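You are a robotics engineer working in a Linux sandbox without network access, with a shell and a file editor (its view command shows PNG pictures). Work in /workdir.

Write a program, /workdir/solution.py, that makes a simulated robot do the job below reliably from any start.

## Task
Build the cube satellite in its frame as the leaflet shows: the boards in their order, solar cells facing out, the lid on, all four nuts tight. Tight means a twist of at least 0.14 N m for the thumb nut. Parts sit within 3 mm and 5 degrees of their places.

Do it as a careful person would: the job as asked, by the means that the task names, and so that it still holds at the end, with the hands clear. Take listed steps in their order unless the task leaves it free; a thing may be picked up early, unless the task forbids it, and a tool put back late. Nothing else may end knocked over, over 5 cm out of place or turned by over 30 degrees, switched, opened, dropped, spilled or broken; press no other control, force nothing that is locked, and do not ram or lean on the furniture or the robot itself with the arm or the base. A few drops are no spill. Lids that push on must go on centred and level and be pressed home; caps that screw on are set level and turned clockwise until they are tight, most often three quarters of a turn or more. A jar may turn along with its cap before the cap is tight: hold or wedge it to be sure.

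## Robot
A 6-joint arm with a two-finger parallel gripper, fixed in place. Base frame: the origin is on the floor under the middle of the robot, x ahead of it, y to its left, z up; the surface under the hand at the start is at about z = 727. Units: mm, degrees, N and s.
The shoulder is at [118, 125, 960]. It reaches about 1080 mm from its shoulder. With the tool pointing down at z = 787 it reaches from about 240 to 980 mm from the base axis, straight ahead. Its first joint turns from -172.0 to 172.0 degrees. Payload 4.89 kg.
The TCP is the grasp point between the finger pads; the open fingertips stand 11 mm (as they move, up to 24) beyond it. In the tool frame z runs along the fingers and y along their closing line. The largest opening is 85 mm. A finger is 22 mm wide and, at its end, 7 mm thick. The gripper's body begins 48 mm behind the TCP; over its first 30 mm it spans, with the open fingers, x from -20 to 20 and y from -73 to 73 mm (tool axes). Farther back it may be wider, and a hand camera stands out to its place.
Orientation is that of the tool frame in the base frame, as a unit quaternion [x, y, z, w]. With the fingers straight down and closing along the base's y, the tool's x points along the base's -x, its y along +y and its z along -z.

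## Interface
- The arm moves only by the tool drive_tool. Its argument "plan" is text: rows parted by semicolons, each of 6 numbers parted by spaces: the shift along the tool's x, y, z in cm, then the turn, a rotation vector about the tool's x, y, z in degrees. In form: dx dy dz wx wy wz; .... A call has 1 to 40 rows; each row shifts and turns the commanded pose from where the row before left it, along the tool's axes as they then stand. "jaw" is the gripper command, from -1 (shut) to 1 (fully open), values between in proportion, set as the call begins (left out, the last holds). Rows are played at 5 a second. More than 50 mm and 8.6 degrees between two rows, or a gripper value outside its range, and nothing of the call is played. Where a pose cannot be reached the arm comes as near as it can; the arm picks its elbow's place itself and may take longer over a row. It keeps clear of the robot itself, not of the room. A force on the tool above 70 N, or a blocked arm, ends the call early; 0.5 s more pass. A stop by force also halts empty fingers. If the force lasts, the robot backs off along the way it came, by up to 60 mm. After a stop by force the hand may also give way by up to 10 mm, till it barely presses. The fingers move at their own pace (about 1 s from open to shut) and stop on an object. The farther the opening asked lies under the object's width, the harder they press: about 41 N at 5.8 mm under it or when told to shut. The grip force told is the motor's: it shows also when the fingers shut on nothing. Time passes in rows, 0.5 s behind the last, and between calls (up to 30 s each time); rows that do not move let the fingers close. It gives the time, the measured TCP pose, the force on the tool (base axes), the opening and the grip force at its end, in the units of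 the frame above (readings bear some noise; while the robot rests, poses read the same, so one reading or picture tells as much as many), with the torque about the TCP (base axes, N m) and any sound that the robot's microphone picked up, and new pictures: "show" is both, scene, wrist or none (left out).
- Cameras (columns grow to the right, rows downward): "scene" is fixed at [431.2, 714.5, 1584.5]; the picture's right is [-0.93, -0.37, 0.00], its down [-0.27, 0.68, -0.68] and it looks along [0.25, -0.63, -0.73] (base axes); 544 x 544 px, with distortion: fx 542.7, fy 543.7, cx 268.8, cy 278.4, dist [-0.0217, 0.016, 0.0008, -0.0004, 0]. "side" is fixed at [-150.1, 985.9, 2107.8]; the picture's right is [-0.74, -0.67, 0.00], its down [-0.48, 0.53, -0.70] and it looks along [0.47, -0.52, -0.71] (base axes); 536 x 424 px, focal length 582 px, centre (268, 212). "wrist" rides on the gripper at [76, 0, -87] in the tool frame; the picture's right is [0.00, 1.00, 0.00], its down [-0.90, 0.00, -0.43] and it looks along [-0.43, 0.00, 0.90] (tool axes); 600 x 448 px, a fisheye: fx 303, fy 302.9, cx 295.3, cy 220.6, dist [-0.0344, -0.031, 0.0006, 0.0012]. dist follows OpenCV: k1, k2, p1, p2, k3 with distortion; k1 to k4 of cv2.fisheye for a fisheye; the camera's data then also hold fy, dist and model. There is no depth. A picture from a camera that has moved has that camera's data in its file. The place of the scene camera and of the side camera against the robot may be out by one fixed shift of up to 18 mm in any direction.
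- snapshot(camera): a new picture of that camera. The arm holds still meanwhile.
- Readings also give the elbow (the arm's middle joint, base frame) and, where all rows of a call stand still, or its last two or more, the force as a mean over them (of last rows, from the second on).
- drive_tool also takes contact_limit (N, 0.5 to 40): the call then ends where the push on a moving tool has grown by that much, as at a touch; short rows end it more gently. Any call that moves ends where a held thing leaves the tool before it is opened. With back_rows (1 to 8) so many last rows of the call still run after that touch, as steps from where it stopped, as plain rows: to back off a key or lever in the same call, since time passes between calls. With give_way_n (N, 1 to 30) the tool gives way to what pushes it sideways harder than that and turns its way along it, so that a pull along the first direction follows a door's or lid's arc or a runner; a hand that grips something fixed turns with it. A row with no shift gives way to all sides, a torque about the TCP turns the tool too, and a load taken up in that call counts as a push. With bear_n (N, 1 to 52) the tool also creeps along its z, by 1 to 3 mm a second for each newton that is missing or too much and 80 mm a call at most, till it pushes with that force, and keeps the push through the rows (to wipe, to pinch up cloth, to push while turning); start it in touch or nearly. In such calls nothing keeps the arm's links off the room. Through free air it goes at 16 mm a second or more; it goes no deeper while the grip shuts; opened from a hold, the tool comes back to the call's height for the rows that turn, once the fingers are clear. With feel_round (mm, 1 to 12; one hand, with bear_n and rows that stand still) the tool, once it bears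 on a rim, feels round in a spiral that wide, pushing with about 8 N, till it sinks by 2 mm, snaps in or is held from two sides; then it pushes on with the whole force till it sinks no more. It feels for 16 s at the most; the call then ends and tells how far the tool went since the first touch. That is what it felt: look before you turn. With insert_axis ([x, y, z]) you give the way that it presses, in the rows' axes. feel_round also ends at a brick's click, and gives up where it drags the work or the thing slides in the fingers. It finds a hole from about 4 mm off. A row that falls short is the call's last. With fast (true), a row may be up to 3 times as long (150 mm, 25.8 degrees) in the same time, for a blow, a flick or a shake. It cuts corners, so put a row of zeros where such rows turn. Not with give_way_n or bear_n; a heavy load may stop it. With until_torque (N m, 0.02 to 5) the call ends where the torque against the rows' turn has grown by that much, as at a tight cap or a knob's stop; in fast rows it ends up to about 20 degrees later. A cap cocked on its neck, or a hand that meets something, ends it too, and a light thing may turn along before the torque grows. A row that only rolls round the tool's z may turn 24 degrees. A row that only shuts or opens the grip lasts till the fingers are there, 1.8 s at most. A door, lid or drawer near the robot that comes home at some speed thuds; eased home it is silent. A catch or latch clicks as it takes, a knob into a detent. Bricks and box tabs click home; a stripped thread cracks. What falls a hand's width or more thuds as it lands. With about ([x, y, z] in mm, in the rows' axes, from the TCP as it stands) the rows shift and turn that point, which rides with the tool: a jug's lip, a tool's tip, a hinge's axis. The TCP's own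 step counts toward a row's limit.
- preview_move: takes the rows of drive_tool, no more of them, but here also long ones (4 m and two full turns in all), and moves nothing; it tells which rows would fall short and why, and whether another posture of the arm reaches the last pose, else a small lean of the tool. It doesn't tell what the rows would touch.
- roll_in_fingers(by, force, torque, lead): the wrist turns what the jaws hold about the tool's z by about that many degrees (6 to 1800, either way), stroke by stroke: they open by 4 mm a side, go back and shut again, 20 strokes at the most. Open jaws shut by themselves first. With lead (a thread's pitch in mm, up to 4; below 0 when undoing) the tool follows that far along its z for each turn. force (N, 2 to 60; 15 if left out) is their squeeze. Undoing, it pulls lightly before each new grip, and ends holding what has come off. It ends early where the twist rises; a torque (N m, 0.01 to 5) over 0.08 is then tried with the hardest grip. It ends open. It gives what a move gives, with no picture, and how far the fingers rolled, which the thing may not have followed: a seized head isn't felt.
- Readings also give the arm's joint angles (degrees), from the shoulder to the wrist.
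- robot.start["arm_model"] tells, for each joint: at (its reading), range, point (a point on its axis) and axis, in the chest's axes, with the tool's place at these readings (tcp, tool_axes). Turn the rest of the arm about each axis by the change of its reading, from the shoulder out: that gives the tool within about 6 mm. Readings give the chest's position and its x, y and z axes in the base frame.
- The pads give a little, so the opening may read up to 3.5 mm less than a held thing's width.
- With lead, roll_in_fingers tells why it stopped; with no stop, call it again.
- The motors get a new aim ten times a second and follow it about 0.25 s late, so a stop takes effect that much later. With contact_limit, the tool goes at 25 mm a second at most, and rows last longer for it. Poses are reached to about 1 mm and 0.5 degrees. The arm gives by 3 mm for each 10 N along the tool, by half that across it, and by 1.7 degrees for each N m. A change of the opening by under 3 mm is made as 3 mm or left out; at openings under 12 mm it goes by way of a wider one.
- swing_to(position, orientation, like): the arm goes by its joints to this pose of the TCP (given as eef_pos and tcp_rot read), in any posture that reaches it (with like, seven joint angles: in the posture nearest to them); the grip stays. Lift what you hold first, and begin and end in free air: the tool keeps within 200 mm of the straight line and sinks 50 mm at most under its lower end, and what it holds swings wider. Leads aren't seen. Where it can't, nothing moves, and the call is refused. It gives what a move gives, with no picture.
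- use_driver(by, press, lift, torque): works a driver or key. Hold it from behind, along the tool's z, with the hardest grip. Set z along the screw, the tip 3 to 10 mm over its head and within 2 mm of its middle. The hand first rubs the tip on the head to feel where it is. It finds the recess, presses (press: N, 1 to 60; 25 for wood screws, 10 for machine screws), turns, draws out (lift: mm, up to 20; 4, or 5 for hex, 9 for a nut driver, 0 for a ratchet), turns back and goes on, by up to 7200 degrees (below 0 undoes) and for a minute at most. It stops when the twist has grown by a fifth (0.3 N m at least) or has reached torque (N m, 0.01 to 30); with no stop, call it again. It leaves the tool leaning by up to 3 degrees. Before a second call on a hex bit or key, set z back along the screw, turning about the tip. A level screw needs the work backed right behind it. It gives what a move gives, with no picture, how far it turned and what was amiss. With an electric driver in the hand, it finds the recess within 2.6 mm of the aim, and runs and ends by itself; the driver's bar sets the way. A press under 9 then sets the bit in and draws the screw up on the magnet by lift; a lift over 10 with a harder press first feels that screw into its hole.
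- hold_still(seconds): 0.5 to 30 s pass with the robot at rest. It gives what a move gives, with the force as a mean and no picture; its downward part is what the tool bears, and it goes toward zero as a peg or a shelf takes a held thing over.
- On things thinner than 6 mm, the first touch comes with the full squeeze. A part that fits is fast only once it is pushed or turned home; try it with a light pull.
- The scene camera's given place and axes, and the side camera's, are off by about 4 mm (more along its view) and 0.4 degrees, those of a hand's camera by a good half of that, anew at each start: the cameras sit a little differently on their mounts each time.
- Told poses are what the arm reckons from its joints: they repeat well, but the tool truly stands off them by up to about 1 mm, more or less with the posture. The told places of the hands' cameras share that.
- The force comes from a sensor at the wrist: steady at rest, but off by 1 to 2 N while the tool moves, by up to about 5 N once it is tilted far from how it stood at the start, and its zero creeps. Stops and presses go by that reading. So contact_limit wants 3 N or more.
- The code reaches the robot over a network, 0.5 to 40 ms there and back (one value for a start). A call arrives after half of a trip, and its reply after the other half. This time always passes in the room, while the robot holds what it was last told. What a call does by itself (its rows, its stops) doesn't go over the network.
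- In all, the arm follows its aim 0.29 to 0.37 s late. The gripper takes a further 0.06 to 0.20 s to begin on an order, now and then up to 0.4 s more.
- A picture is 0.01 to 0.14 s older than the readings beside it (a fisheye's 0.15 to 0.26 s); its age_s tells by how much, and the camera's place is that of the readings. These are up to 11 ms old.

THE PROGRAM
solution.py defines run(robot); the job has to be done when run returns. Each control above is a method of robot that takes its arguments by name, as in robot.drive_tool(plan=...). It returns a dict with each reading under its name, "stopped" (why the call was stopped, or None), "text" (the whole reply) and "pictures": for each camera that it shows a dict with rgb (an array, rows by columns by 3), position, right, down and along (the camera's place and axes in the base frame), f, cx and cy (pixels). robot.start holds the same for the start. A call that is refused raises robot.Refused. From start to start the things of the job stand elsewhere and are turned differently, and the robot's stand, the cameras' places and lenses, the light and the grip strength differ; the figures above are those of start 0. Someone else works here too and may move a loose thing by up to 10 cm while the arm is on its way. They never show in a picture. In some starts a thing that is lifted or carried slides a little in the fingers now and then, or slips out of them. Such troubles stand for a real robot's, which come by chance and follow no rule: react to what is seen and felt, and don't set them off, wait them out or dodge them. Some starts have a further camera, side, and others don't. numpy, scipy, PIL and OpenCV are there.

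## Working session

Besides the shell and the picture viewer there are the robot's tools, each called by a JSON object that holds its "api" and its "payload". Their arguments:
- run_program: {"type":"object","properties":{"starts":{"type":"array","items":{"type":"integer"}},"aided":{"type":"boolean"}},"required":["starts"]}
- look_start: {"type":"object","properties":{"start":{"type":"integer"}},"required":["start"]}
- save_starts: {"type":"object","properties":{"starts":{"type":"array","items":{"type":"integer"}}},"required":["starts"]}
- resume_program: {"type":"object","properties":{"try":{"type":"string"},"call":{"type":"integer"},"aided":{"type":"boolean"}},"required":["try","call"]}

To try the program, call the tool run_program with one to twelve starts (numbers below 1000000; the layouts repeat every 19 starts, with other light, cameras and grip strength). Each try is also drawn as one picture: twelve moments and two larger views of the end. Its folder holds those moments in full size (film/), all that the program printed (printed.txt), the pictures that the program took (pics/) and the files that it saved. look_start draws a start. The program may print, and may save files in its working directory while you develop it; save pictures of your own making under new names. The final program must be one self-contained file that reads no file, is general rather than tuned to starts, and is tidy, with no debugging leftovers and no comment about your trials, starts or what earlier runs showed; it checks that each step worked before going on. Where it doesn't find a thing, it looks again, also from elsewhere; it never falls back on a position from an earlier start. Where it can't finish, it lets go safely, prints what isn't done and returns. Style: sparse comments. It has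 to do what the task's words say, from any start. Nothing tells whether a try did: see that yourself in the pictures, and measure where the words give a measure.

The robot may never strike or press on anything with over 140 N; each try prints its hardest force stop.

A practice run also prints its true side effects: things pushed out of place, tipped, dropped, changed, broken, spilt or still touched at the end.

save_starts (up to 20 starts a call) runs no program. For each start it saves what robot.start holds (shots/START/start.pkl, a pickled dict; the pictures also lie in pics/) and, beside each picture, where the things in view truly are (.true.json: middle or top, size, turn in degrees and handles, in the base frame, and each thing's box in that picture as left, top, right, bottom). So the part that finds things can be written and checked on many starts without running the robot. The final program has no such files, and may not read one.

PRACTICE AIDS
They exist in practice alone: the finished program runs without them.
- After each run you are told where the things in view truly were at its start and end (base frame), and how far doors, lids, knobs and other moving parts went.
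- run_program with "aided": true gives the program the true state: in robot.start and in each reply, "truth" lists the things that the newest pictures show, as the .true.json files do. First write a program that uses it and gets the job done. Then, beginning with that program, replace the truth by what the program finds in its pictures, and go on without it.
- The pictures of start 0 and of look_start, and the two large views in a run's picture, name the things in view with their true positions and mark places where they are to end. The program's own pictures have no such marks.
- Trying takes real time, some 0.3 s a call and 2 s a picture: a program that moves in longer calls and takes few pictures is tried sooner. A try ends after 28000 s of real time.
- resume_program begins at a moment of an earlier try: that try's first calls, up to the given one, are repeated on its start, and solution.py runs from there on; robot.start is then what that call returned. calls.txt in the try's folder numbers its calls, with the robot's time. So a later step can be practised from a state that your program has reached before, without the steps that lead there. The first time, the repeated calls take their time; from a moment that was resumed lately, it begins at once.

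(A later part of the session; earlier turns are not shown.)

{"api": "run_program", "payload": {"starts": [15,9,11,2,6,17], "aided": true}}

```text
start 15: the program ran to its end; ended at 1657 s after 839 calls; force stops 0; side effects: none; picture: runs/047_start15/film.png
truly, at the start (base frame, mm): battery board middle [761.0, 397.0, 749.0], turned -1.0 degrees; computer board middle [824.0, 244.0, 747.0], turned -99.0 degrees; radio board middle [689.0, 79.0, 746.0], turned -33.0 degrees; solar panel middle [835.0, -205.0, 776.0], turned 180.0 degrees; solar panel middle [835.0, -251.0, 776.0], turned 180.0 degrees; solar panel middle [835.0, -299.0, 776.0], turned 180.0 degrees; solar panel middle [835.0, -345.0, 776.0], turned 180.0 degrees; antenna lid middle [733.0, -73.0, 735.0], turned 105.0 degrees; thumb nut middle [969.0, 207.0, 738.0], turned -121.0 degrees; thumb nut middle [883.0, -89.0, 738.0], turned 76.0 degrees; thumb nut middle [740.0, 225.0, 738.0], turned 58.0 degrees; thumb nut middle [968.0, 282.0, 738.0], turned -98.0 degrees
truly, at the end (base frame, mm): battery board middle [915.0, 69.0, 765.0], turned -90.0 degrees; computer board middle [915.0, 70.0, 787.0], turned -90.0 degrees; radio board middle [915.0, 69.0, 810.0], turned -90.0 degrees; solar panel middle [962.0, 69.0, 787.0], turned 90.0 degrees; solar panel middle [915.0, 116.0, 787.0], turned 180.0 degrees; solar panel middle [915.0, 23.0, 787.0], turned 180.0 degrees; solar panel middle [869.0, 70.0, 787.0], turned 90.0 degrees; antenna lid middle [705.0, 9.0, 735.0], turned 120.0 degrees; thumb nut middle [969.0, 207.0, 738.0], turned -121.0 degrees; thumb nut middle [898.0, -129.0, 737.0], turned -22.0 degrees; thumb nut middle [740.0, 225.0, 738.0],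 turned 58.0 degrees; thumb nut middle [968.0, 282.0, 738.0], turned -98.0 degrees; leaflet middle [1144.0, -5.0, 860.0], turned -96.0 degrees
FELL solar panel [([-27.0, -194.0, 15.0], 90)]
Trouble: dropped on purpose.
FELL solar panel [([-85.0, -167.0, 11.0], 90)]
Trouble: dropped on purpose.
FELL solar panel [([-77.0, -311.0, 28.0], 90)]
Trouble: dropped on purpose.
FELL solar panel [([9.0, -258.0, 43.0], 90)]
Trouble: dropped on purpose.
All done.

start 9: the program ran to its end; ended at 1956 s after 1853 calls; force stops 0; side effects: none; picture: runs/047_start9/film.png
truly, at the start (base frame, mm): battery board middle [746.0, 345.0, 749.0], turned -116.0 degrees; computer board middle [602.0, 509.0, 747.0], turned -147.0 degrees; radio board middle [627.0, 235.0, 746.0], turned 90.0 degrees; solar panel middle [685.0, -155.0, 776.0], turned -180.0 degrees; solar panel middle [685.0, -201.0, 776.0], turned -180.0 degrees; solar panel middle [685.0, -249.0, 776.0], turned 180.0 degrees; solar panel middle [685.0, -295.0, 776.0], turned -180.0 degrees; antenna lid middle [672.0, -62.0, 735.0], turned -108.0 degrees; thumb nut middle [648.0, 42.0, 738.0], turned 33.0 degrees; thumb nut middle [700.0, 213.0, 738.0], turned -100.0 degrees; thumb nut middle [587.0, 138.0, 738.0], turned -18.0 degrees; thumb nut middle [551.0, -65.0, 738.0], turned 156.0 degrees
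truly, at the end (base frame, mm): battery board middle [765.0, 120.0, 765.0], turned -90.0 degrees; computer board middle [766.0, 120.0, 787.0], turned -90.0 degrees; radio board middle [765.0, 120.0, 810.0], turned -90.0 degrees; solar panel middle [811.0, 120.0, 787.0], turned 90.0 degrees; solar panel middle [765.0, 166.0, 787.0], turned -180.0 degrees; solar panel middle [765.0, 74.0, 787.0], turned 0.0 degrees; solar panel middle [718.0, 121.0, 787.0], turned -90.0 degrees; antenna lid middle [516.0, 360.0, 735.0], turned -60.0 degrees; thumb nut middle [648.0, 42.0, 738.0], turned 33.0 degrees; thumb nut middle [700.0, 213.0, 738.0], turned -100.0 degrees; thumb nut middle [587.0, 138.0, 738.0], turned -18.0 degrees; thumb nut middle [551.0, -65.0, 738.0], turned 156.0 degrees; leaflet middle [952.0, 118.0, 860.0], turned -83.0 degrees
FELL solar panel [([-34.0, -182.0, 5.0], 89)]
Trouble: dropped on purpose.
Trouble: a part slipped out of the fingers.
FELL solar panel [([-84.0, -233.0, 16.0], 110)]
Trouble: dropped on purpose.
FELL solar panel [([-76.0, -316.0, 28.0], 90)]
Trouble: dropped on purpose.
FELL solar panel [([-151.0, -310.0, 15.0], 89)]
Trouble: dropped on purpose.
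All done.

start 11: the program ran to its end; ended at 1867 s after 1005 calls; force stops 0; side effects: none; picture: runs/047_start11/film.png
truly, at the start (base frame, mm): battery board middle [814.0, 173.0, 749.0], turned -38.0 degrees; computer board middle [865.0, 329.0, 747.0], turned 62.0 degrees; radio board middle [655.0, 85.0, 746.0], turned 108.0 degrees; solar panel middle [785.0, -305.0, 776.0], turned -180.0 degrees; solar panel middle [785.0, -351.0, 776.0], turned -180.0 degrees; solar panel middle [785.0, -399.0, 776.0], turned 180.0 degrees; solar panel middle [785.0, -445.0, 776.0], turned -180.0 degrees; antenna lid middle [806.0, -199.0, 735.0], turned 94.0 degrees; thumb nut middle [742.0, 290.0, 738.0], turned 40.0 degrees; thumb nut middle [694.0, -174.0, 738.0], turned 173.0 degrees; thumb nut middle [572.0, 199.0, 738.0], turned -65.0 degrees; thumb nut middle [691.0, -123.0, 738.0], turned 173.0 degrees
truly, at the end (base frame, mm): battery board middle [865.0, -31.0, 765.0], turned -90.0 degrees; computer board middle [866.0, -30.0, 787.0], turned -90.0 degrees; radio board middle [865.0, -30.0, 810.0], turned -90.0 degrees; solar panel middle [912.0, -30.0, 787.0], turned 90.0 degrees; solar panel middle [865.0, 17.0, 787.0], turned 180.0 degrees; solar panel middle [864.0, -76.0, 787.0], turned 0.0 degrees; solar panel middle [819.0, -30.0, 787.0], turned 90.0 degrees; antenna lid middle [615.0, -410.0, 735.0], turned 90.0 degrees; thumb nut middle [742.0, 290.0, 738.0], turned 40.0 degrees; thumb nut middle [615.0, -170.0, 738.0], turned 173.0 degrees; thumb nut middle [572.0, 199.0, 738.0], turned -65.0 degrees; thumb nut middle [691.0, -123.0, 738.0], turned 173.0 degrees; leaflet middle [1072.0, 106.0, 860.0], turned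 -92.0 degrees
Trouble: the computer board isn't gripped right.
FELL solar panel [([5.0, -143.0, 11.0], 95)]
Trouble: dropped on purpose.
FELL solar panel [([-76.0, -223.0, 8.0], 98)]
Trouble: dropped on purpose.
FELL solar panel [([-73.0, -310.0, 29.0], 90)]
Trouble: dropped on purpose.
Trouble: the solar panel doesn't go in.
Trouble: the solar panel jams.
FELL solar panel [([40.0, -201.0, 2.0], 90)]
Trouble: dropped on purpose.
All done.

start 2: the program ran to its end; ended at 1350 s after 754 calls; force stops 0; side effects: none; picture: runs/047_start2/film.png
truly, at the start (base frame, mm): battery board middle [744.0, 362.0, 749.0], turned -143.0 degrees; computer board middle [601.0, 146.0, 747.0], turned -12.0 degrees; radio board middle [835.0, 84.0, 746.0], turned -87.0 degrees; solar panel middle [735.0, -305.0, 776.0], turned -180.0 degrees; solar panel middle [735.0, -351.0, 776.0], turned -180.0 degrees; solar panel middle [735.0, -399.0, 776.0], turned 180.0 degrees; solar panel middle [735.0, -445.0, 776.0], turned -180.0 degrees; antenna lid middle [827.0, -211.0, 735.0], turned 149.0 degrees; thumb nut middle [619.0, -13.0, 738.0], turned 73.0 degrees; thumb nut middle [692.0, 182.0, 738.0], turned -134.0 degrees; thumb nut middle [747.0, 193.0, 738.0], turned 135.0 degrees; thumb nut middle [570.0, -135.0, 738.0], turned 166.0 degrees
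truly, at the end (base frame, mm): battery board middle [815.0, -30.0, 765.0], turned -90.0 degrees; computer board middle [815.0, -30.0, 787.0], turned -90.0 degrees; radio board middle [815.0, -30.0, 810.0], turned -90.0 degrees; solar panel middle [861.0, -30.0, 787.0], turned 90.0 degrees; solar panel middle [816.0, 17.0, 787.0], turned 0.0 degrees; solar panel middle [816.0, -77.0, 787.0], turned 0.0 degrees; solar panel middle [768.0, -30.0, 787.0], turned -90.0 degrees; antenna lid middle [566.0, -390.0, 735.0], turned 180.0 degrees; thumb nut middle [619.0, -13.0, 738.0], turned 73.0 degrees; thumb nut middle [692.0, 182.0, 738.0], turned -134.0 degrees; thumb nut middle [747.0, 193.0, 738.0], turned 135.0 degrees; thumb nut middle [570.0, -135.0, 738.0], turned 166.0 degrees; leaflet middle [1042.0, 32.0, 860.0], turned -93.0 degrees
Trouble: the battery board isn't gripped right.
Trouble: a part slipped out of the fingers.
FELL solar panel [([-53.0, -198.0, 11.0], 90)]
Trouble: dropped on purpose.
FELL solar panel [([-188.0, -215.0, 2.0], 90)]
Trouble: dropped on purpose.
FELL solar panel [([54.0, -326.0, 2.0], 90)]
Trouble: dropped on purpose.
FELL solar panel [([65.0, -182.0, 2.0], 90)]
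Trouble: dropped on purpose.
All done.

start 6: the program ran to its end; ended at 1295 s after 726 calls; force stops 0; side effects: none; picture: runs/047_start6/film.png
truly, at the start (base frame, mm): battery board middle [680.0, -124.0, 749.0], turned -100.0 degrees; computer board middle [921.0, 87.0, 747.0], turned 110.0 degrees; radio board middle [731.0, 139.0, 746.0], turned -101.0 degrees; solar panel middle [835.0, -355.0, 776.0], turned -180.0 degrees; solar panel middle [835.0, -401.0, 776.0], turned -180.0 degrees; solar panel middle [835.0, -449.0, 776.0], turned 180.0 degrees; solar panel middle [835.0, -495.0, 776.0], turned -180.0 degrees; antenna lid middle [849.0, -243.0, 735.0], turned 87.0 degrees; thumb nut middle [836.0, 92.0, 738.0], turned -21.0 degrees; thumb nut middle [785.0, -128.0, 738.0], turned -163.0 degrees; thumb nut middle [785.0, 24.0, 738.0], turned -92.0 degrees; thumb nut middle [900.0, 213.0, 738.0], turned -6.0 degrees
truly, at the end (base frame, mm): battery board middle [916.0, -80.0, 765.0], turned -90.0 degrees; computer board middle [915.0, -80.0, 787.0], turned -90.0 degrees; radio board middle [916.0, -80.0, 810.0], turned -90.0 degrees; solar panel middle [962.0, -80.0, 787.0], turned 90.0 degrees; solar panel middle [915.0, -34.0, 787.0], turned 180.0 degrees; solar panel middle [916.0, -127.0, 787.0], turned 0.0 degrees; solar panel middle [868.0, -81.0, 787.0], turned -90.0 degrees; antenna lid middle [666.0, -361.0, 735.0], turned 90.0 degrees; thumb nut middle [836.0, 92.0, 738.0], turned -21.0 degrees; thumb nut middle [785.0, -128.0, 738.0], turned -163.0 degrees; thumb nut middle [785.0, 24.0, 738.0], turned -92.0 degrees; thumb nut middle [900.0, 213.0, 738.0], turned -6.0 degrees; leaflet middle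 [1112.0, -156.0, 860.0], turned -91.0 degrees
Trouble: the battery board isn't gripped right.
FELL solar panel [([37.0, -147.0, 4.0], 92)]
Trouble: dropped on purpose.
FELL solar panel [([-72.0, -274.0, 49.0], 3)]
Trouble: dropped on purpose.
FELL solar panel [([44.0, -318.0, 1.0], 90)]
Trouble: dropped on purpose.
FELL solar panel [([-74.0, -315.0, 28.0], 90)]
Trouble: dropped on purpose.
All done.

start 17: the program ran to its end; ended at 1985 s after 1083 calls; force stops 0; side effects: none; picture: runs/047_start17/film.png
truly, at the start (base frame, mm): battery board middle [904.0, 166.0, 749.0], turned -85.0 degrees; computer board middle [960.0, 314.0, 747.0], turned 139.0 degrees; radio board middle [706.0, 116.0, 746.0], turned 102.0 degrees; solar panel middle [835.0, -305.0, 776.0], turned 180.0 degrees; solar panel middle [835.0, -351.0, 776.0], turned 180.0 degrees; solar panel middle [835.0, -399.0, 776.0], turned 180.0 degrees; solar panel middle [835.0, -445.0, 776.0], turned 180.0 degrees; antenna lid middle [747.0, -173.0, 735.0], turned -94.0 degrees; thumb nut middle [745.0, 288.0, 738.0], turned 21.0 degrees; thumb nut middle [738.0, -275.0, 738.0], turned -51.0 degrees; thumb nut middle [756.0, -410.0, 738.0], turned 109.0 degrees; thumb nut middle [782.0, 44.0, 738.0], turned 120.0 degrees
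truly, at the end (base frame, mm): battery board middle [915.0, -30.0, 765.0], turned -90.0 degrees; computer board middle [915.0, -30.0, 787.0], turned -90.0 degrees; radio board middle [916.0, -30.0, 810.0], turned -90.0 degrees; solar panel middle [961.0, -30.0, 787.0], turned 90.0 degrees; solar panel middle [915.0, 16.0, 787.0], turned -180.0 degrees; solar panel middle [915.0, -77.0, 787.0], turned 0.0 degrees; solar panel middle [868.0, -31.0, 787.0], turned -90.0 degrees; antenna lid middle [666.0, 111.0, 735.0], turned -90.0 degrees; thumb nut middle [745.0, 288.0, 738.0], turned 21.0 degrees; thumb nut middle [738.0, -275.0, 738.0], turned -51.0 degrees; thumb nut middle [756.0, -410.0, 738.0], turned 109.0 degrees; thumb nut middle [782.0, 44.0, 738.0], turned 120.0 degrees; leaflet middle [1116.0, 3.0, 860.0], turned -81.0 degrees
Trouble: the radio board isn't gripped right.
FELL solar panel [([0.0, -132.0, 7.0], 85)]
Trouble: dropped on purpose.
FELL solar panel [([-71.0, -207.0, 4.0], 93)]
Trouble: dropped on purpose.
FELL solar panel [([21.0, -257.0, 1.0], 90)]
Trouble: dropped on purpose.
Trouble: the solar panel doesn't go in.
Trouble: the solar panel jams.
FELL solar panel [([-77.0, -312.0, 28.0], 90)]
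Trouble: dropped on purpose.
All done.
```

View /workdir/runs/047_start15/film.png

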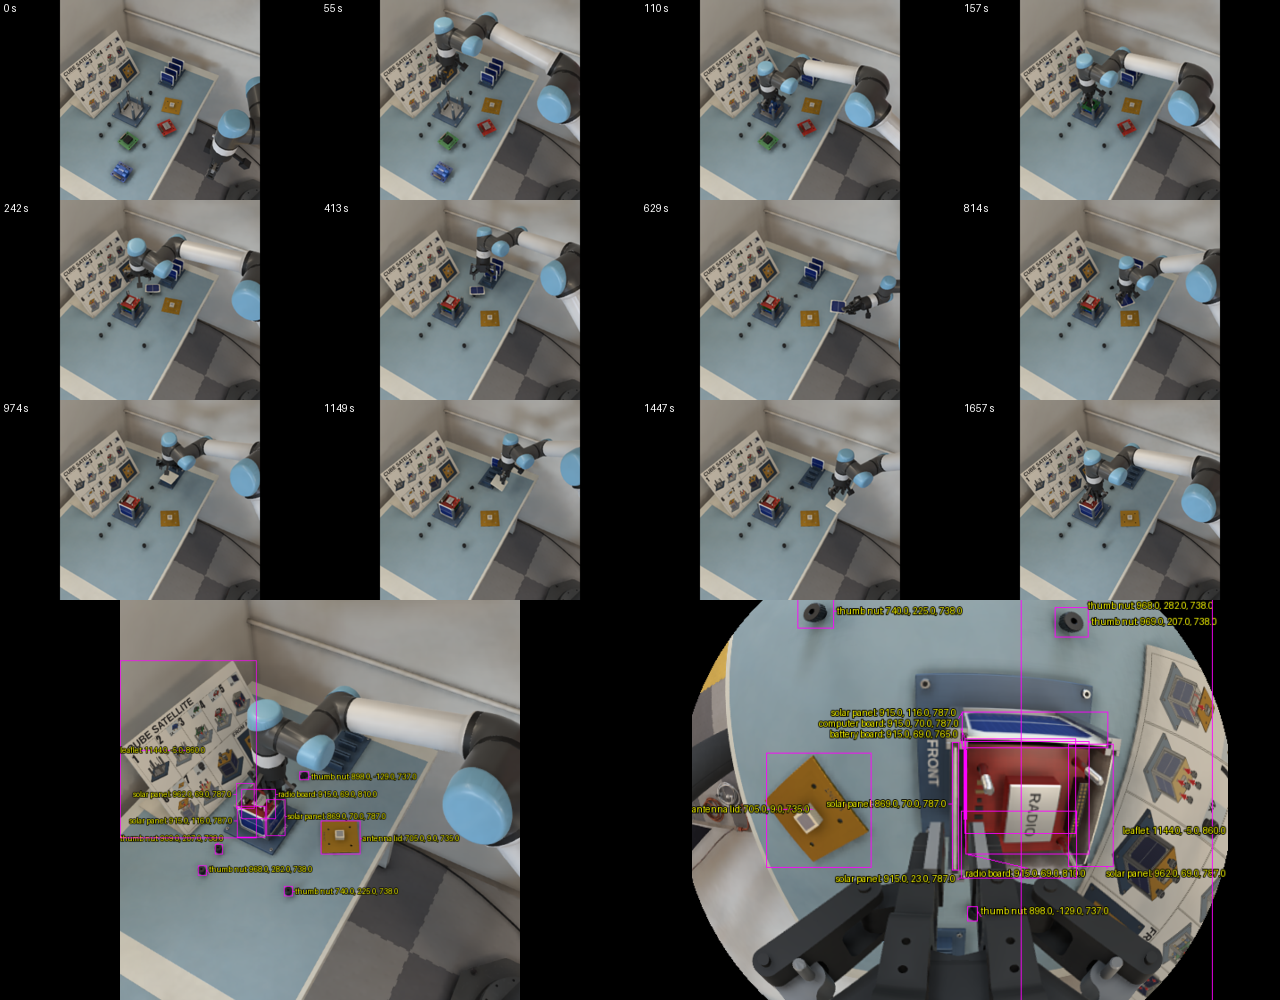

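```bash
cd /workdir; python dev/t28.py 047; cat src/c_view.py src/d_fit.py src/e_frame.py
```

```text
047s11 t180 ['-17', '0', '90'] err [0.4 0.2] 0 lean 45 [ 0. -0.3 83.9] 0.0 ok
047s11 t180 ['-17', '0', '90'] err [-0.1 -0.2] 0 lean 44 [ 0.2 -0. 83.5] -0.2 ok
047s11 t180 ['18', '0', '85'] err [-0.4  0.1] 0 lean 25 [-2.  0.2 88.1] 0.2 [-2.8 0.7 88.6] 0.2 [-1.7 0.3 88.1] 0.1 the solar panel doesn't go in.
047s11 t0 ['17', '-0', '90'] err [-0.4  0.1] 0 lean 45 [-0.8 0.1 84.7] -0.0 the solar panel jams.
047s11 t0 ['-36', '0', '88'] err [-0.  -0.4] 0 lean 12 [ 0.3 -0.2 84. ] -0.0 ok
047s11 t180 ['0', '0', '97'] err [-0.4  0.1] 0 lean 0 [ 0.2 -0.2 84.7] -0.1 ok
047s15 t0 ['-18', '0', '85'] err [-0.1 -0. ] -1 lean 30 [ 0.2 -0.1 84.3] 0.1 ok
047s15 t0 ['-30', '0', '88'] err [-0.2 -0.3] -1 lean 0 [ 0.6 0.1 84. ] -0.1 ok
047s15 t180 ['42', '-0', '85'] err [0.3 0.2] 0 lean 29 [ 0.6 -0.6 83.1] -0.0 ok
047s15 t90 ['12', '-0', '85'] err [0.  0.4] 3 lean 30 [ 0.8 0.3 83.5] 0.1 ok
047s17 t180 ['-17', '0', '90'] err [-0.1  0.2] 1 lean 44 [-0.3 -0.1 84.5] 0.1 ok
047s17 t180 ['-17', '0', '90'] err [-0.2 -0.1] 1 lean 44 [-0.1 -0. 84. ] 0.1 ok
047s17 t180 ['42', '-0', '85'] err [ 0.6 -0.1] 1 lean 30 [ 1.5 -0.1 89.5] 1.1 [-4.5 1.9 87.8] -0.3 [-2.2 -2.5 87.2] -0.3 the solar panel doesn't go in.
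047s17 t0 ['17', '0', '90'] err [0.5 0.5] 1 lean 44 [-1.7 -2.4 87.9] 2.3 [-2.5 -3.5 83.8] 2.4 [-0.7 0.4 84.1] 0.2 the solar panel jams.
047s17 t0 ['17', '-0', '90'] err [-0.   0.2] 1 lean 45 [-0.5 -0.1 84. ] 0.1 ok
047s17 t180 ['24', '0', '88'] err [ 0.2 -0.1] 0 lean 14 [-0.  0.1 83.8] -0.2 ok
047s2 t180 ['-17', '0', '90'] err [ 0.6 -0.9] 0 lean 45 [ 0.1 -0.1 83.9] 0.1 ok
047s2 t180 ['26', '0', '88'] err [ 0.3 -0.1] -1 lean 15 [ 0.2 0.1 83.8] 0.0 ok
047s2 t180 ['47', '-0', '81'] err [0.1 0.1] 0 lean 44 [-0.1 0. 83.4] -0.0 ok
047s2 t0 ['-47', '0', '81'] err [ 0.1 -0.1] 0 lean 45 [-0.1 0.5 84.3] 0.1 ok
047s6 t180 ['36', '-0', '88'] err [ 0.2 -0.8] 0 lean 14 [ 0.8 0.5 83.8] -0.1 ok
047s6 t180 ['42', '-0', '85'] err [ 0.4 -0.7] 0 lean 29 [ 0.5 -0.1 83.7] -0.1 ok
047s6 t180 ['-17', '0', '90'] err [ 0.5 -0.5] 0 lean 45 [ 0.6 -0.6 84.5] 0.0 ok
047s9 t179 ['18', '0', '85'] err [-0.9 -0. ] 0 lean 29 [-1.4 -0.2 14.7] 0.1 ok
047s9 t180 ['26', '0', '88'] err [-0.2  0.1] 0 lean 14 [ 0.9 0.3 83.8] 0.2 ok
047s9 t179 ['-2', '0', '94'] err [-0.5 -0. ] 0 lean 30 [-2.  1.4 9.1] -0.3 ok
047s9 t180 ['-27', '0', '81'] err [-0.6  0.4] 0 lean 45 [ 1.9 0.4 10.7] -0.5 ok


def lookup(image, uv):
    flat = uv.reshape(-1, 2).astype(np.float32)
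    padded = np.pad(flat, ((0, -len(flat) % 1024), (0, 0))).reshape(-1, 1024, 2)
    values = cv2.remap(image, padded, None, cv2.INTER_LINEAR)
    return values.reshape(-1, *image.shape[2:])[:len(flat)].reshape(uv.shape[:-1] + image.shape[2:])


def grid(half, step):
    t = np.arange(-round(half / step), round(half / step) + 1) * step
    return np.stack(np.meshgrid(t, t, [0.0], indexing='ij'), -1)[:, :, 0]


def axes_of(picture):
    return np.array([picture[k] for k in ('right', 'down', 'along')], float).T


class View:
    """A picture of the hand camera, with the pose of the tool that took it."""

    def __init__(self, picture, tool, seat, width):
        self.picture, self.tool, self.width = picture, tool, width
        self.camera = tool @ seat
        self.rgb = picture['rgb'].astype(np.float32)
        self.focal = np.array([picture['f'], picture.get('fy', picture['f'])])
        self.centre = np.array([picture['cx'], picture['cy']])
        self.dist = np.array(picture['dist'], float)
        self.clear = self.unhidden()
        self.depth = self.mat = None

    def unhidden(self):
        """1 where a pixel shows the room, 0 on the hand and outside the lens."""
        mask = np.zeros(self.rgb.shape[:2], np.uint8)
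        cv2.circle(mask, tuple(self.centre.astype(int)), int(0.97 * self.focal[0]), 1, -1)
        for piece in hand_pieces(round(self.width))[:9]:
            cv2.fillConvexPoly(mask, cv2.convexHull(self.project(self.tool(piece)).astype(np.int32)), 0)
        return cv2.erode(mask, np.ones((7, 7)), borderValue=0).astype(np.float32)

    def bend(self, angle):
        return angle * np.polyval(np.r_[self.dist[::-1], 1], angle * angle)

    def project(self, points, camera=None):
        camera = camera or self.camera
        q = (np.asarray(points, float) - camera.p) @ camera.R
        r = norm(q[..., :2]) + 1e-9
        bent = self.bend(np.minimum(np.arctan2(r, q[..., 2]), 1.4))
        return q[..., :2] * (bent / r)[..., None] * self.focal + self.centre

    def sample(self, points, image=None):
        return lookup(self.rgb if image is None else image, self.project(points))

    def sees(self, points):
        pixels = self.project(points)
        seen = lookup(self.clear, pixels) > 0.5
        if self.depth is None:
            return seen
        return seen & (lookup(self.depth, pixels / 2) > norm(points - self.camera.p) - 2)

    def plan(self, pose, half, step):
        """The square round a pose, seen along its z; rows go along its x."""
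        return self.sample(pose(grid(half, step)))

    def rays(self):
        """The direction in the room of every second pixel."""
        rows, columns = self.clear.shape
        uv = (np.dstack(np.meshgrid(np.arange(0, columns, 2), np.arange(0, rows, 2))) - self.centre) / self.focal
        bent, t = norm(uv) + 1e-9, np.linspace(0, 1.3, 200)
        t = np.interp(bent, self.bend(t), t)
        return np.dstack([uv * (np.sin(t) / bent)[..., None], np.cos(t)]) @ self.camera.R.T

    def behind(self, boxes):
        """Leaves out of all searches what lies in or behind these boxes."""
        rays = self.rays()
        self.depth = np.full(rays.shape[:2], 2000, np.float32)
        for box in boxes:
            enter, leave = box.crossing(self.camera.p, rays)
            np.minimum(self.depth, enter, out=self.depth, where=(enter > 0) & (enter < leave))
        return self

    def without(self, boxes):
        """A copy that leaves out all that these boxes cover."""
        view = copy.copy(self)
        view.clear = self.clear.copy()
        for box in boxes:
            cv2.fillConvexPoly(view.clear, cv2.convexHull(self.project(box.points()).astype(np.int32)), 0)
        return view


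# A round spot's radius, that of its surround, and whether it is dark.
HOLE, LID_HOLE, SCREW, NUT_HOLE = (3.0, 4.8, True), (3.0, 4.8, False), (1.8, 3.2, True), (3.2, 6.5, True)


def ramp(x, low, high):
    return np.clip((x - low) / (high - low), 0, 1)


def tinted(view, tint):
    """How much of a colour each pixel has, set against the mat."""
    levels = np.log((cv2.GaussianBlur(view.rgb, (0, 0), 0.7) + 6) / (view.mat + 6)).astype(np.float32)
    return tint(*np.moveaxis(levels, -1, 0))


def vote(view, points, tint, par):
    """By how much the points that a view sees have more of a colour than par, in sum."""
    return (view.sample(points, tinted(view, tint)) - par) @ view.sees(points)


def rectangle(half_x, half_y, z=0.0, count=9):
    """Points of an outline and their outward normals."""
    t = np.linspace(-0.88, 0.88, count)[:, None]
    normals = np.repeat([[1.0, 0, 0], [-1, 0, 0], [0, 1, 0], [0, -1, 0]], count, axis=0)
    points = (normals + np.tile(t, (4, 1)) * np.cross(UP, normals)) * [half_x, half_y, 0] + UP * z
    return points, normals


def joined(*outlines):
    return tuple(np.concatenate(part) for part in zip(*outlines))


def placed(outline, pose):
    return pose(outline[0]), outline[1] @ pose.R.T


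def spread(pose, reach, step, yaws=(0,)):
    """Positions and rotations round a pose."""
    places = pose(grid(reach, step).reshape(-1, 3))
    turns = np.array([pose.R @ turn(UP * yaw) for yaw in yaws])
    return np.repeat(places, len(turns), axis=0), np.tile(turns, (len(places), 1, 1))


def best_outline(view, image, outline, poses, gaps, contrast):
    """The pose at which the image is most clearly higher inside the outline than outside."""
    points, normals = outline
    sides = np.concatenate([points + side * gap * normals for side in (-1, 1) for gap in gaps])
    pixels = view.project(np.einsum('nij,kj->nki', poses[1], sides) + poses[0][:, None])
    inner, outer = np.split(lookup(image, pixels), 2, axis=1)
    seen = np.minimum(*np.split(lookup(view.clear, pixels), 2, axis=1))
    scores = (np.tanh((inner - outer) / contrast) * seen).sum(1) / np.maximum(seen.sum(1), 0.7 * seen.shape[1])
    i = scores.argmax()
    return scores[i], Pose(poses[0][i], poses[1][i])


def summits(values, size, count):
    """Cells of the highest local maxima of a map."""
    cells = np.argwhere((values == ndimage.maximum_filter(values, size)) & (values > 0))
    return [tuple(c) for c in sorted(cells, key=lambda c: -values[tuple(c)])[:count]]


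def ring_mean(image, inner, outer, step):
    radius = norm(grid(outer, step))
    zone = ((radius >= inner) & (radius <= outer)).astype(np.float32)
    return cv2.filter2D(image.astype(np.float32), -1, zone / zone.sum())


def spot_map(view, pose, reach, radius, rim, dark, step=0.25):
    """How well each place round a pose matches a round spot: a dark one, or any that differs from its surround."""
    picture = view.plan(pose, reach + rim, step)
    picture = -picture.mean(-1) if dark else norm(picture - np.median(picture, axis=(0, 1)))
    distance = norm(grid(rim, step))
    pattern = cv2.GaussianBlur((distance < radius).astype(np.float32), (0, 0), 0.7 / step)
    scores = cv2.matchTemplate(picture, pattern, cv2.TM_CCOEFF_NORMED, mask=(distance < rim).astype(np.float32))
    return np.nan_to_num(scores, posinf=0, neginf=0) * view.sees(pose.p)


def find_spot(view, pose, reach, shape):
    """The pixel of a round spot near a pose."""
    scores = spot_map(view, pose, reach, *shape)
    i, j = np.unravel_index(scores.argmax(), scores.shape)
    if scores[i, j] < 0.75 or not (0 < i < len(scores) - 1 and 0 < j < len(scores) - 1):
        return None
    fine = [0.5 * (a - c) / (a - 2 * b + c - 1e-9) for a, b, c in (scores[i - 1:i + 2, j], scores[i, j - 1:j + 2])]
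    return view.project(pose(np.r_[(np.add([i, j], fine) - len(scores) // 2) * 0.25, 0]))


def match_holes(view, pose, holes, shape, reach=7):
    """How many holes show when a pose is shifted to fit them best, and that shift."""
    maps = [spot_map(view, pose @ Pose(hole), reach, *shape, step=0.5) for hole in holes]
    scores = sum(ndimage.maximum_filter(ramp(m, 0.55, 0.85), 3) + 0.1 * m for m in maps)
    cell = np.unravel_index(scores.argmax(), scores.shape)
    return scores[cell], Pose(grid(reach, 0.5)[cell])


def find_edges(view, pose, outline, reach):
    """Outline points with the pixel and the direction of the sharpest change across each."""
    points, normals = outline
    t = np.linspace(-reach - 1, reach + 1, 41)
    across = points[:, None] + t[:, None] * normals[:, None]
    along = np.cross(UP, normals)[:, None]
    colours = sum(view.sample(pose(across + a * along)) for a in (-1.5, -0.75, 0, 0.75, 1.5)) / 5
    change = norm(ndimage.gaussian_filter1d(colours, 0.5 / (t[1] - t[0]), axis=1, order=1)) / (t[1] - t[0])
    k = np.clip((change * (1 - 0.3 * np.abs(t / reach))).argmax(1), 1, len(t) - 2)
    a, b, c = (change[np.arange(len(k)), k + d] for d in (-1, 0, 1))
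    shift = t[k] + (t[1] - t[0]) * np.clip(0.5 * (a - c) / (a - 2 * b + c - 1e-9), -1, 1)
    found = points + shift[:, None] * normals
    pixels = view.project(pose(found))
    direction = view.project(pose(found + along[:, 0])) - pixels
    direction = direction[:, ::-1] * [1, -1] / norm(direction)[:, None]
    good = (b > 4) & (np.abs(shift) < reach) & view.sees(pose(points))
    return points[good], pixels[good], direction[good]


def refine(views, pose, outline, holes, freedom, reaches, shape=HOLE):
    """Fits a pose to edges and holes. Gives it with the share of edges and the number of holes that agree."""
    def misses(x):
        moved = pose.nudged(x * freedom)
        of_edges = [((view.project(moved(points)) - pixels) * across).sum(1)
                    for view, (points, pixels, across) in zip(views, edges)]
        of_holes = [view.project(moved(hole)) - pixel for view, hole, pixel in spots if pixel is not None]
        return np.concatenate(of_edges) / 0.6, np.reshape(of_holes, (-1, 2)) / 0.25

    x = np.zeros(6)
    for reach in reaches:
        start = pose.nudged(x * freedom)
        edges = [find_edges(view, start, outline, reach) for view in views]
        spots = [(view, hole, find_spot(view, start @ Pose(hole), reach, shape)) for view in views for hole in holes]
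        loss = 'soft_l1' if reach > 2 else 'cauchy'
        x = least_squares(lambda x: np.concatenate([*misses(x), x], axis=None), x, loss=loss, f_scale=1.5).x
    of_edges, of_holes = misses(x)
    pose = pose.nudged(x * freedom)
    share = (np.abs(of_edges) < 2).sum() / max(1, sum(view.sees(pose(outline[0])).sum() for view in views))
    return pose, share, (norm(of_holes) < 5).sum()


def facing(views, pose):
    """The views that see the side of a plane to which its z points."""
    return [view for view in views if pose.inverse()(view.camera.p)[2] > 0.3 * norm(view.camera.p - pose.p)]


def sphere(count):
    """Rotations that spread the z axis evenly, from up to down."""
    k = np.arange(count) + 0.5
    tilts, headings = np.degrees(np.arccos(1 - 2 * k / count)), k * np.pi * (3 - 5 ** 0.5)
    return turn(np.c_[np.cos(headings), np.sin(headings), 0 * k] * tilts[:, None])


def shell(inside, outside):
    """Points with the weights that tell a shape from what surrounds it."""
    counts = np.array([len(inside), len(outside)])
    return np.r_[inside, outside], np.repeat([1, -0.7] / counts, counts)


class Cloud:
    """How surely each point of a block of the room shows a part's colour in all views that see it."""

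    def __init__(self, views, kind, low, high, step):
        self.low, self.step = low, step
        ticks = [np.arange(a, b + step, step) for a, b in zip(low, high)]
        self.points = np.stack(np.meshgrid(*ticks, indexing='ij'), -1)
        seen = np.array([view.sees(self.points) for view in views])
        shares = np.array([view.sample(self.points, tinted(view, kind.likeness)) for view in views])
        self.witnesses = seen.sum(0)
        self.values = (((shares * seen).sum(0) + 0.3) / (self.witnesses + 0.5)) ** 3

    def fill(self, boxes, margin, value):
        for box in boxes:
            corners = (box.points() - self.low + [[[-margin]], [[margin]]]).reshape(-1, 3) / self.step
            near = tuple(slice(max(0, int(a)), max(0, int(b) + 2)) for a, b in zip(corners.min(0), corners.max(0)))
            self.values[near][box.distances(self.points[near]) < margin] = value

    def blurred(self, blur):
        return ndimage.gaussian_filter(self.values, blur / self.step)

    def match(self, kind, middle):
        """The pose of a part's core that encloses the cloud best, with its score."""
        def best(R, p):
            cells = (points @ np.swapaxes(R, -1, -2) + p[..., None, :] - self.low) / self.step
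            scores = ndimage.map_coordinates(values, np.moveaxis(cells, -1, 0), order=1) @ weights
            scores += kind.flatness * R[..., 2, 2] ** 40
            order = np.argsort(-scores.max(1))[:keep]
            return (a[order, scores.argmax(1)[order]] for a in (R, p, scores))

        points, weights = kind.shell
        random = np.random.default_rng(0)
        places = middle + 0.24 * kind.half * np.array(list(itertools.product(range(-2, 3), repeat=3)))
        values, keep = self.blurred(0.12 * kind.half), 60
        R, p, scores = best(np.repeat(kind.rotations[:, None], len(places), axis=1),
                            np.tile(places, (len(kind.rotations), 1, 1)))
        for blur, keep in zip((0.1, 0.08, 0.06, 0.04, 0.03, 0.02), (40, 24, 12, 6, 3, 1)):
            values = self.blurred(blur * kind.half)
            for size in blur * 0.7 ** np.arange(4):
                jolts = random.normal(size=(len(p), 40, 6)) * size * (np.arange(40) > 0)[:, None]
                tips = turn(np.degrees(jolts[..., 3:]).reshape(-1, 3)).reshape(-1, 40, 3, 3)
                R, p, scores = best(tips @ R[:, None], p[:, None] + 0.7 * kind.half * jolts[..., :3])
        return scores[0], Pose(p[0], R[0])


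# Frame axes: x from the FRONT side to the connector, z up from the table.
SCREWS = np.array([[x, y, 15.0] for x in (-71, 71) for y in (-71, 71)])
RODS = np.array([[30.0, 30, 0], [-30, -24, 0], [30, -30, 0], [-30, 24, 0]])
POST_TOP, ROD_TOP, THREAD_PITCH = 106, 123, 0.8


def table_below(view, z, step):
    return level(view.camera.p * [1, 1, 0] + UP * z)(grid(1.2 * (view.camera.p[2] - z), step))


def find_frame(view, table):
    """Rough pose of the frame: a pale floor on a dark plate that has writing on one side."""
    pale = np.log(view.rgb.min(-1) + 8)
    places = table_below(view, table + 12, 4)
    below = view.sample(places, pale)
    floor, plate, mat = (ring_mean(below, a, b, 4) for a, b in ((0, 45), (62, 80), (110, 125)))
    likeness = np.minimum(floor - plate, 2 * (mat - plate)) * (ring_mean(view.sees(places), 0, 80, 4) > 0.9)
    points, normals = rectangle(80, 80, 8, 6)
    outline = joined(rectangle(50.5, 50.5, 16, 12), (points, -normals))
    nears = [level(places[cell]).at_height(table) for cell in summits(likeness, 15, 5)]
    tries = [best_outline(view, pale, outline, spread(near, 30, 5, range(-45, 45, 5)), (3, 7), 0.15) for near in nears]
    score, pose = max(tries, key=lambda t: t[0], default=(0, None))
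    if score < 0.45:
        return None
    pose = best_outline(view, pale, outline, spread(pose, 7, 1, range(-6, 7)), (1.5, 4), 0.3)[1]
    label = np.array([[x, y, 8.0] for x in range(-72, -58) for y in range(-22, 23)])
    sides = [pose.nudged([0, 0, 0, 0, 0, a]) for a in (0, 90, 180, 270)]
    return max(sides, key=lambda side: np.percentile(view.sample(side(label))[:, 0], 85))


def calibrate(views, frame, seat):
    """Fits the frame's pose and the camera's seat on the hand to the screws seen in all views."""
    def unpack(x):
        return frame.nudged([x[0], x[1], x[2], 0, 0, x[3]]), seat.nudged(x[4:])

    def errors(x):
        pose, mount = unpack(x)
        misses = [view.project(pose(screw), view.tool @ mount) - pixel for view, screw, pixel in seen]
        return np.r_[np.ravel(misses), x[4:] / [12, 12, 12, 1, 1, 1]]

    x = np.zeros(10)
    for reach, scale in ((9, 2.0), (3, 0.5), (1.5, 0.4)):
        pose, mount = unpack(x)
        seen = []
        for view in views:
            view.camera = view.tool @ mount
            pixels = [find_spot(view, pose @ Pose(screw), reach, SCREW) for screw in SCREWS]
            seen += [(view, screw, pixel) for screw, pixel in zip(SCREWS, pixels) if pixel is not None]
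        if len(seen) < 12:
            return None
        x = least_squares(errors, x, loss='cauchy', f_scale=scale).x
    misses = norm(errors(x)[:-6].reshape(-1, 2))
    return unpack(x) if (misses < 0.8).sum() >= 14 else None
```

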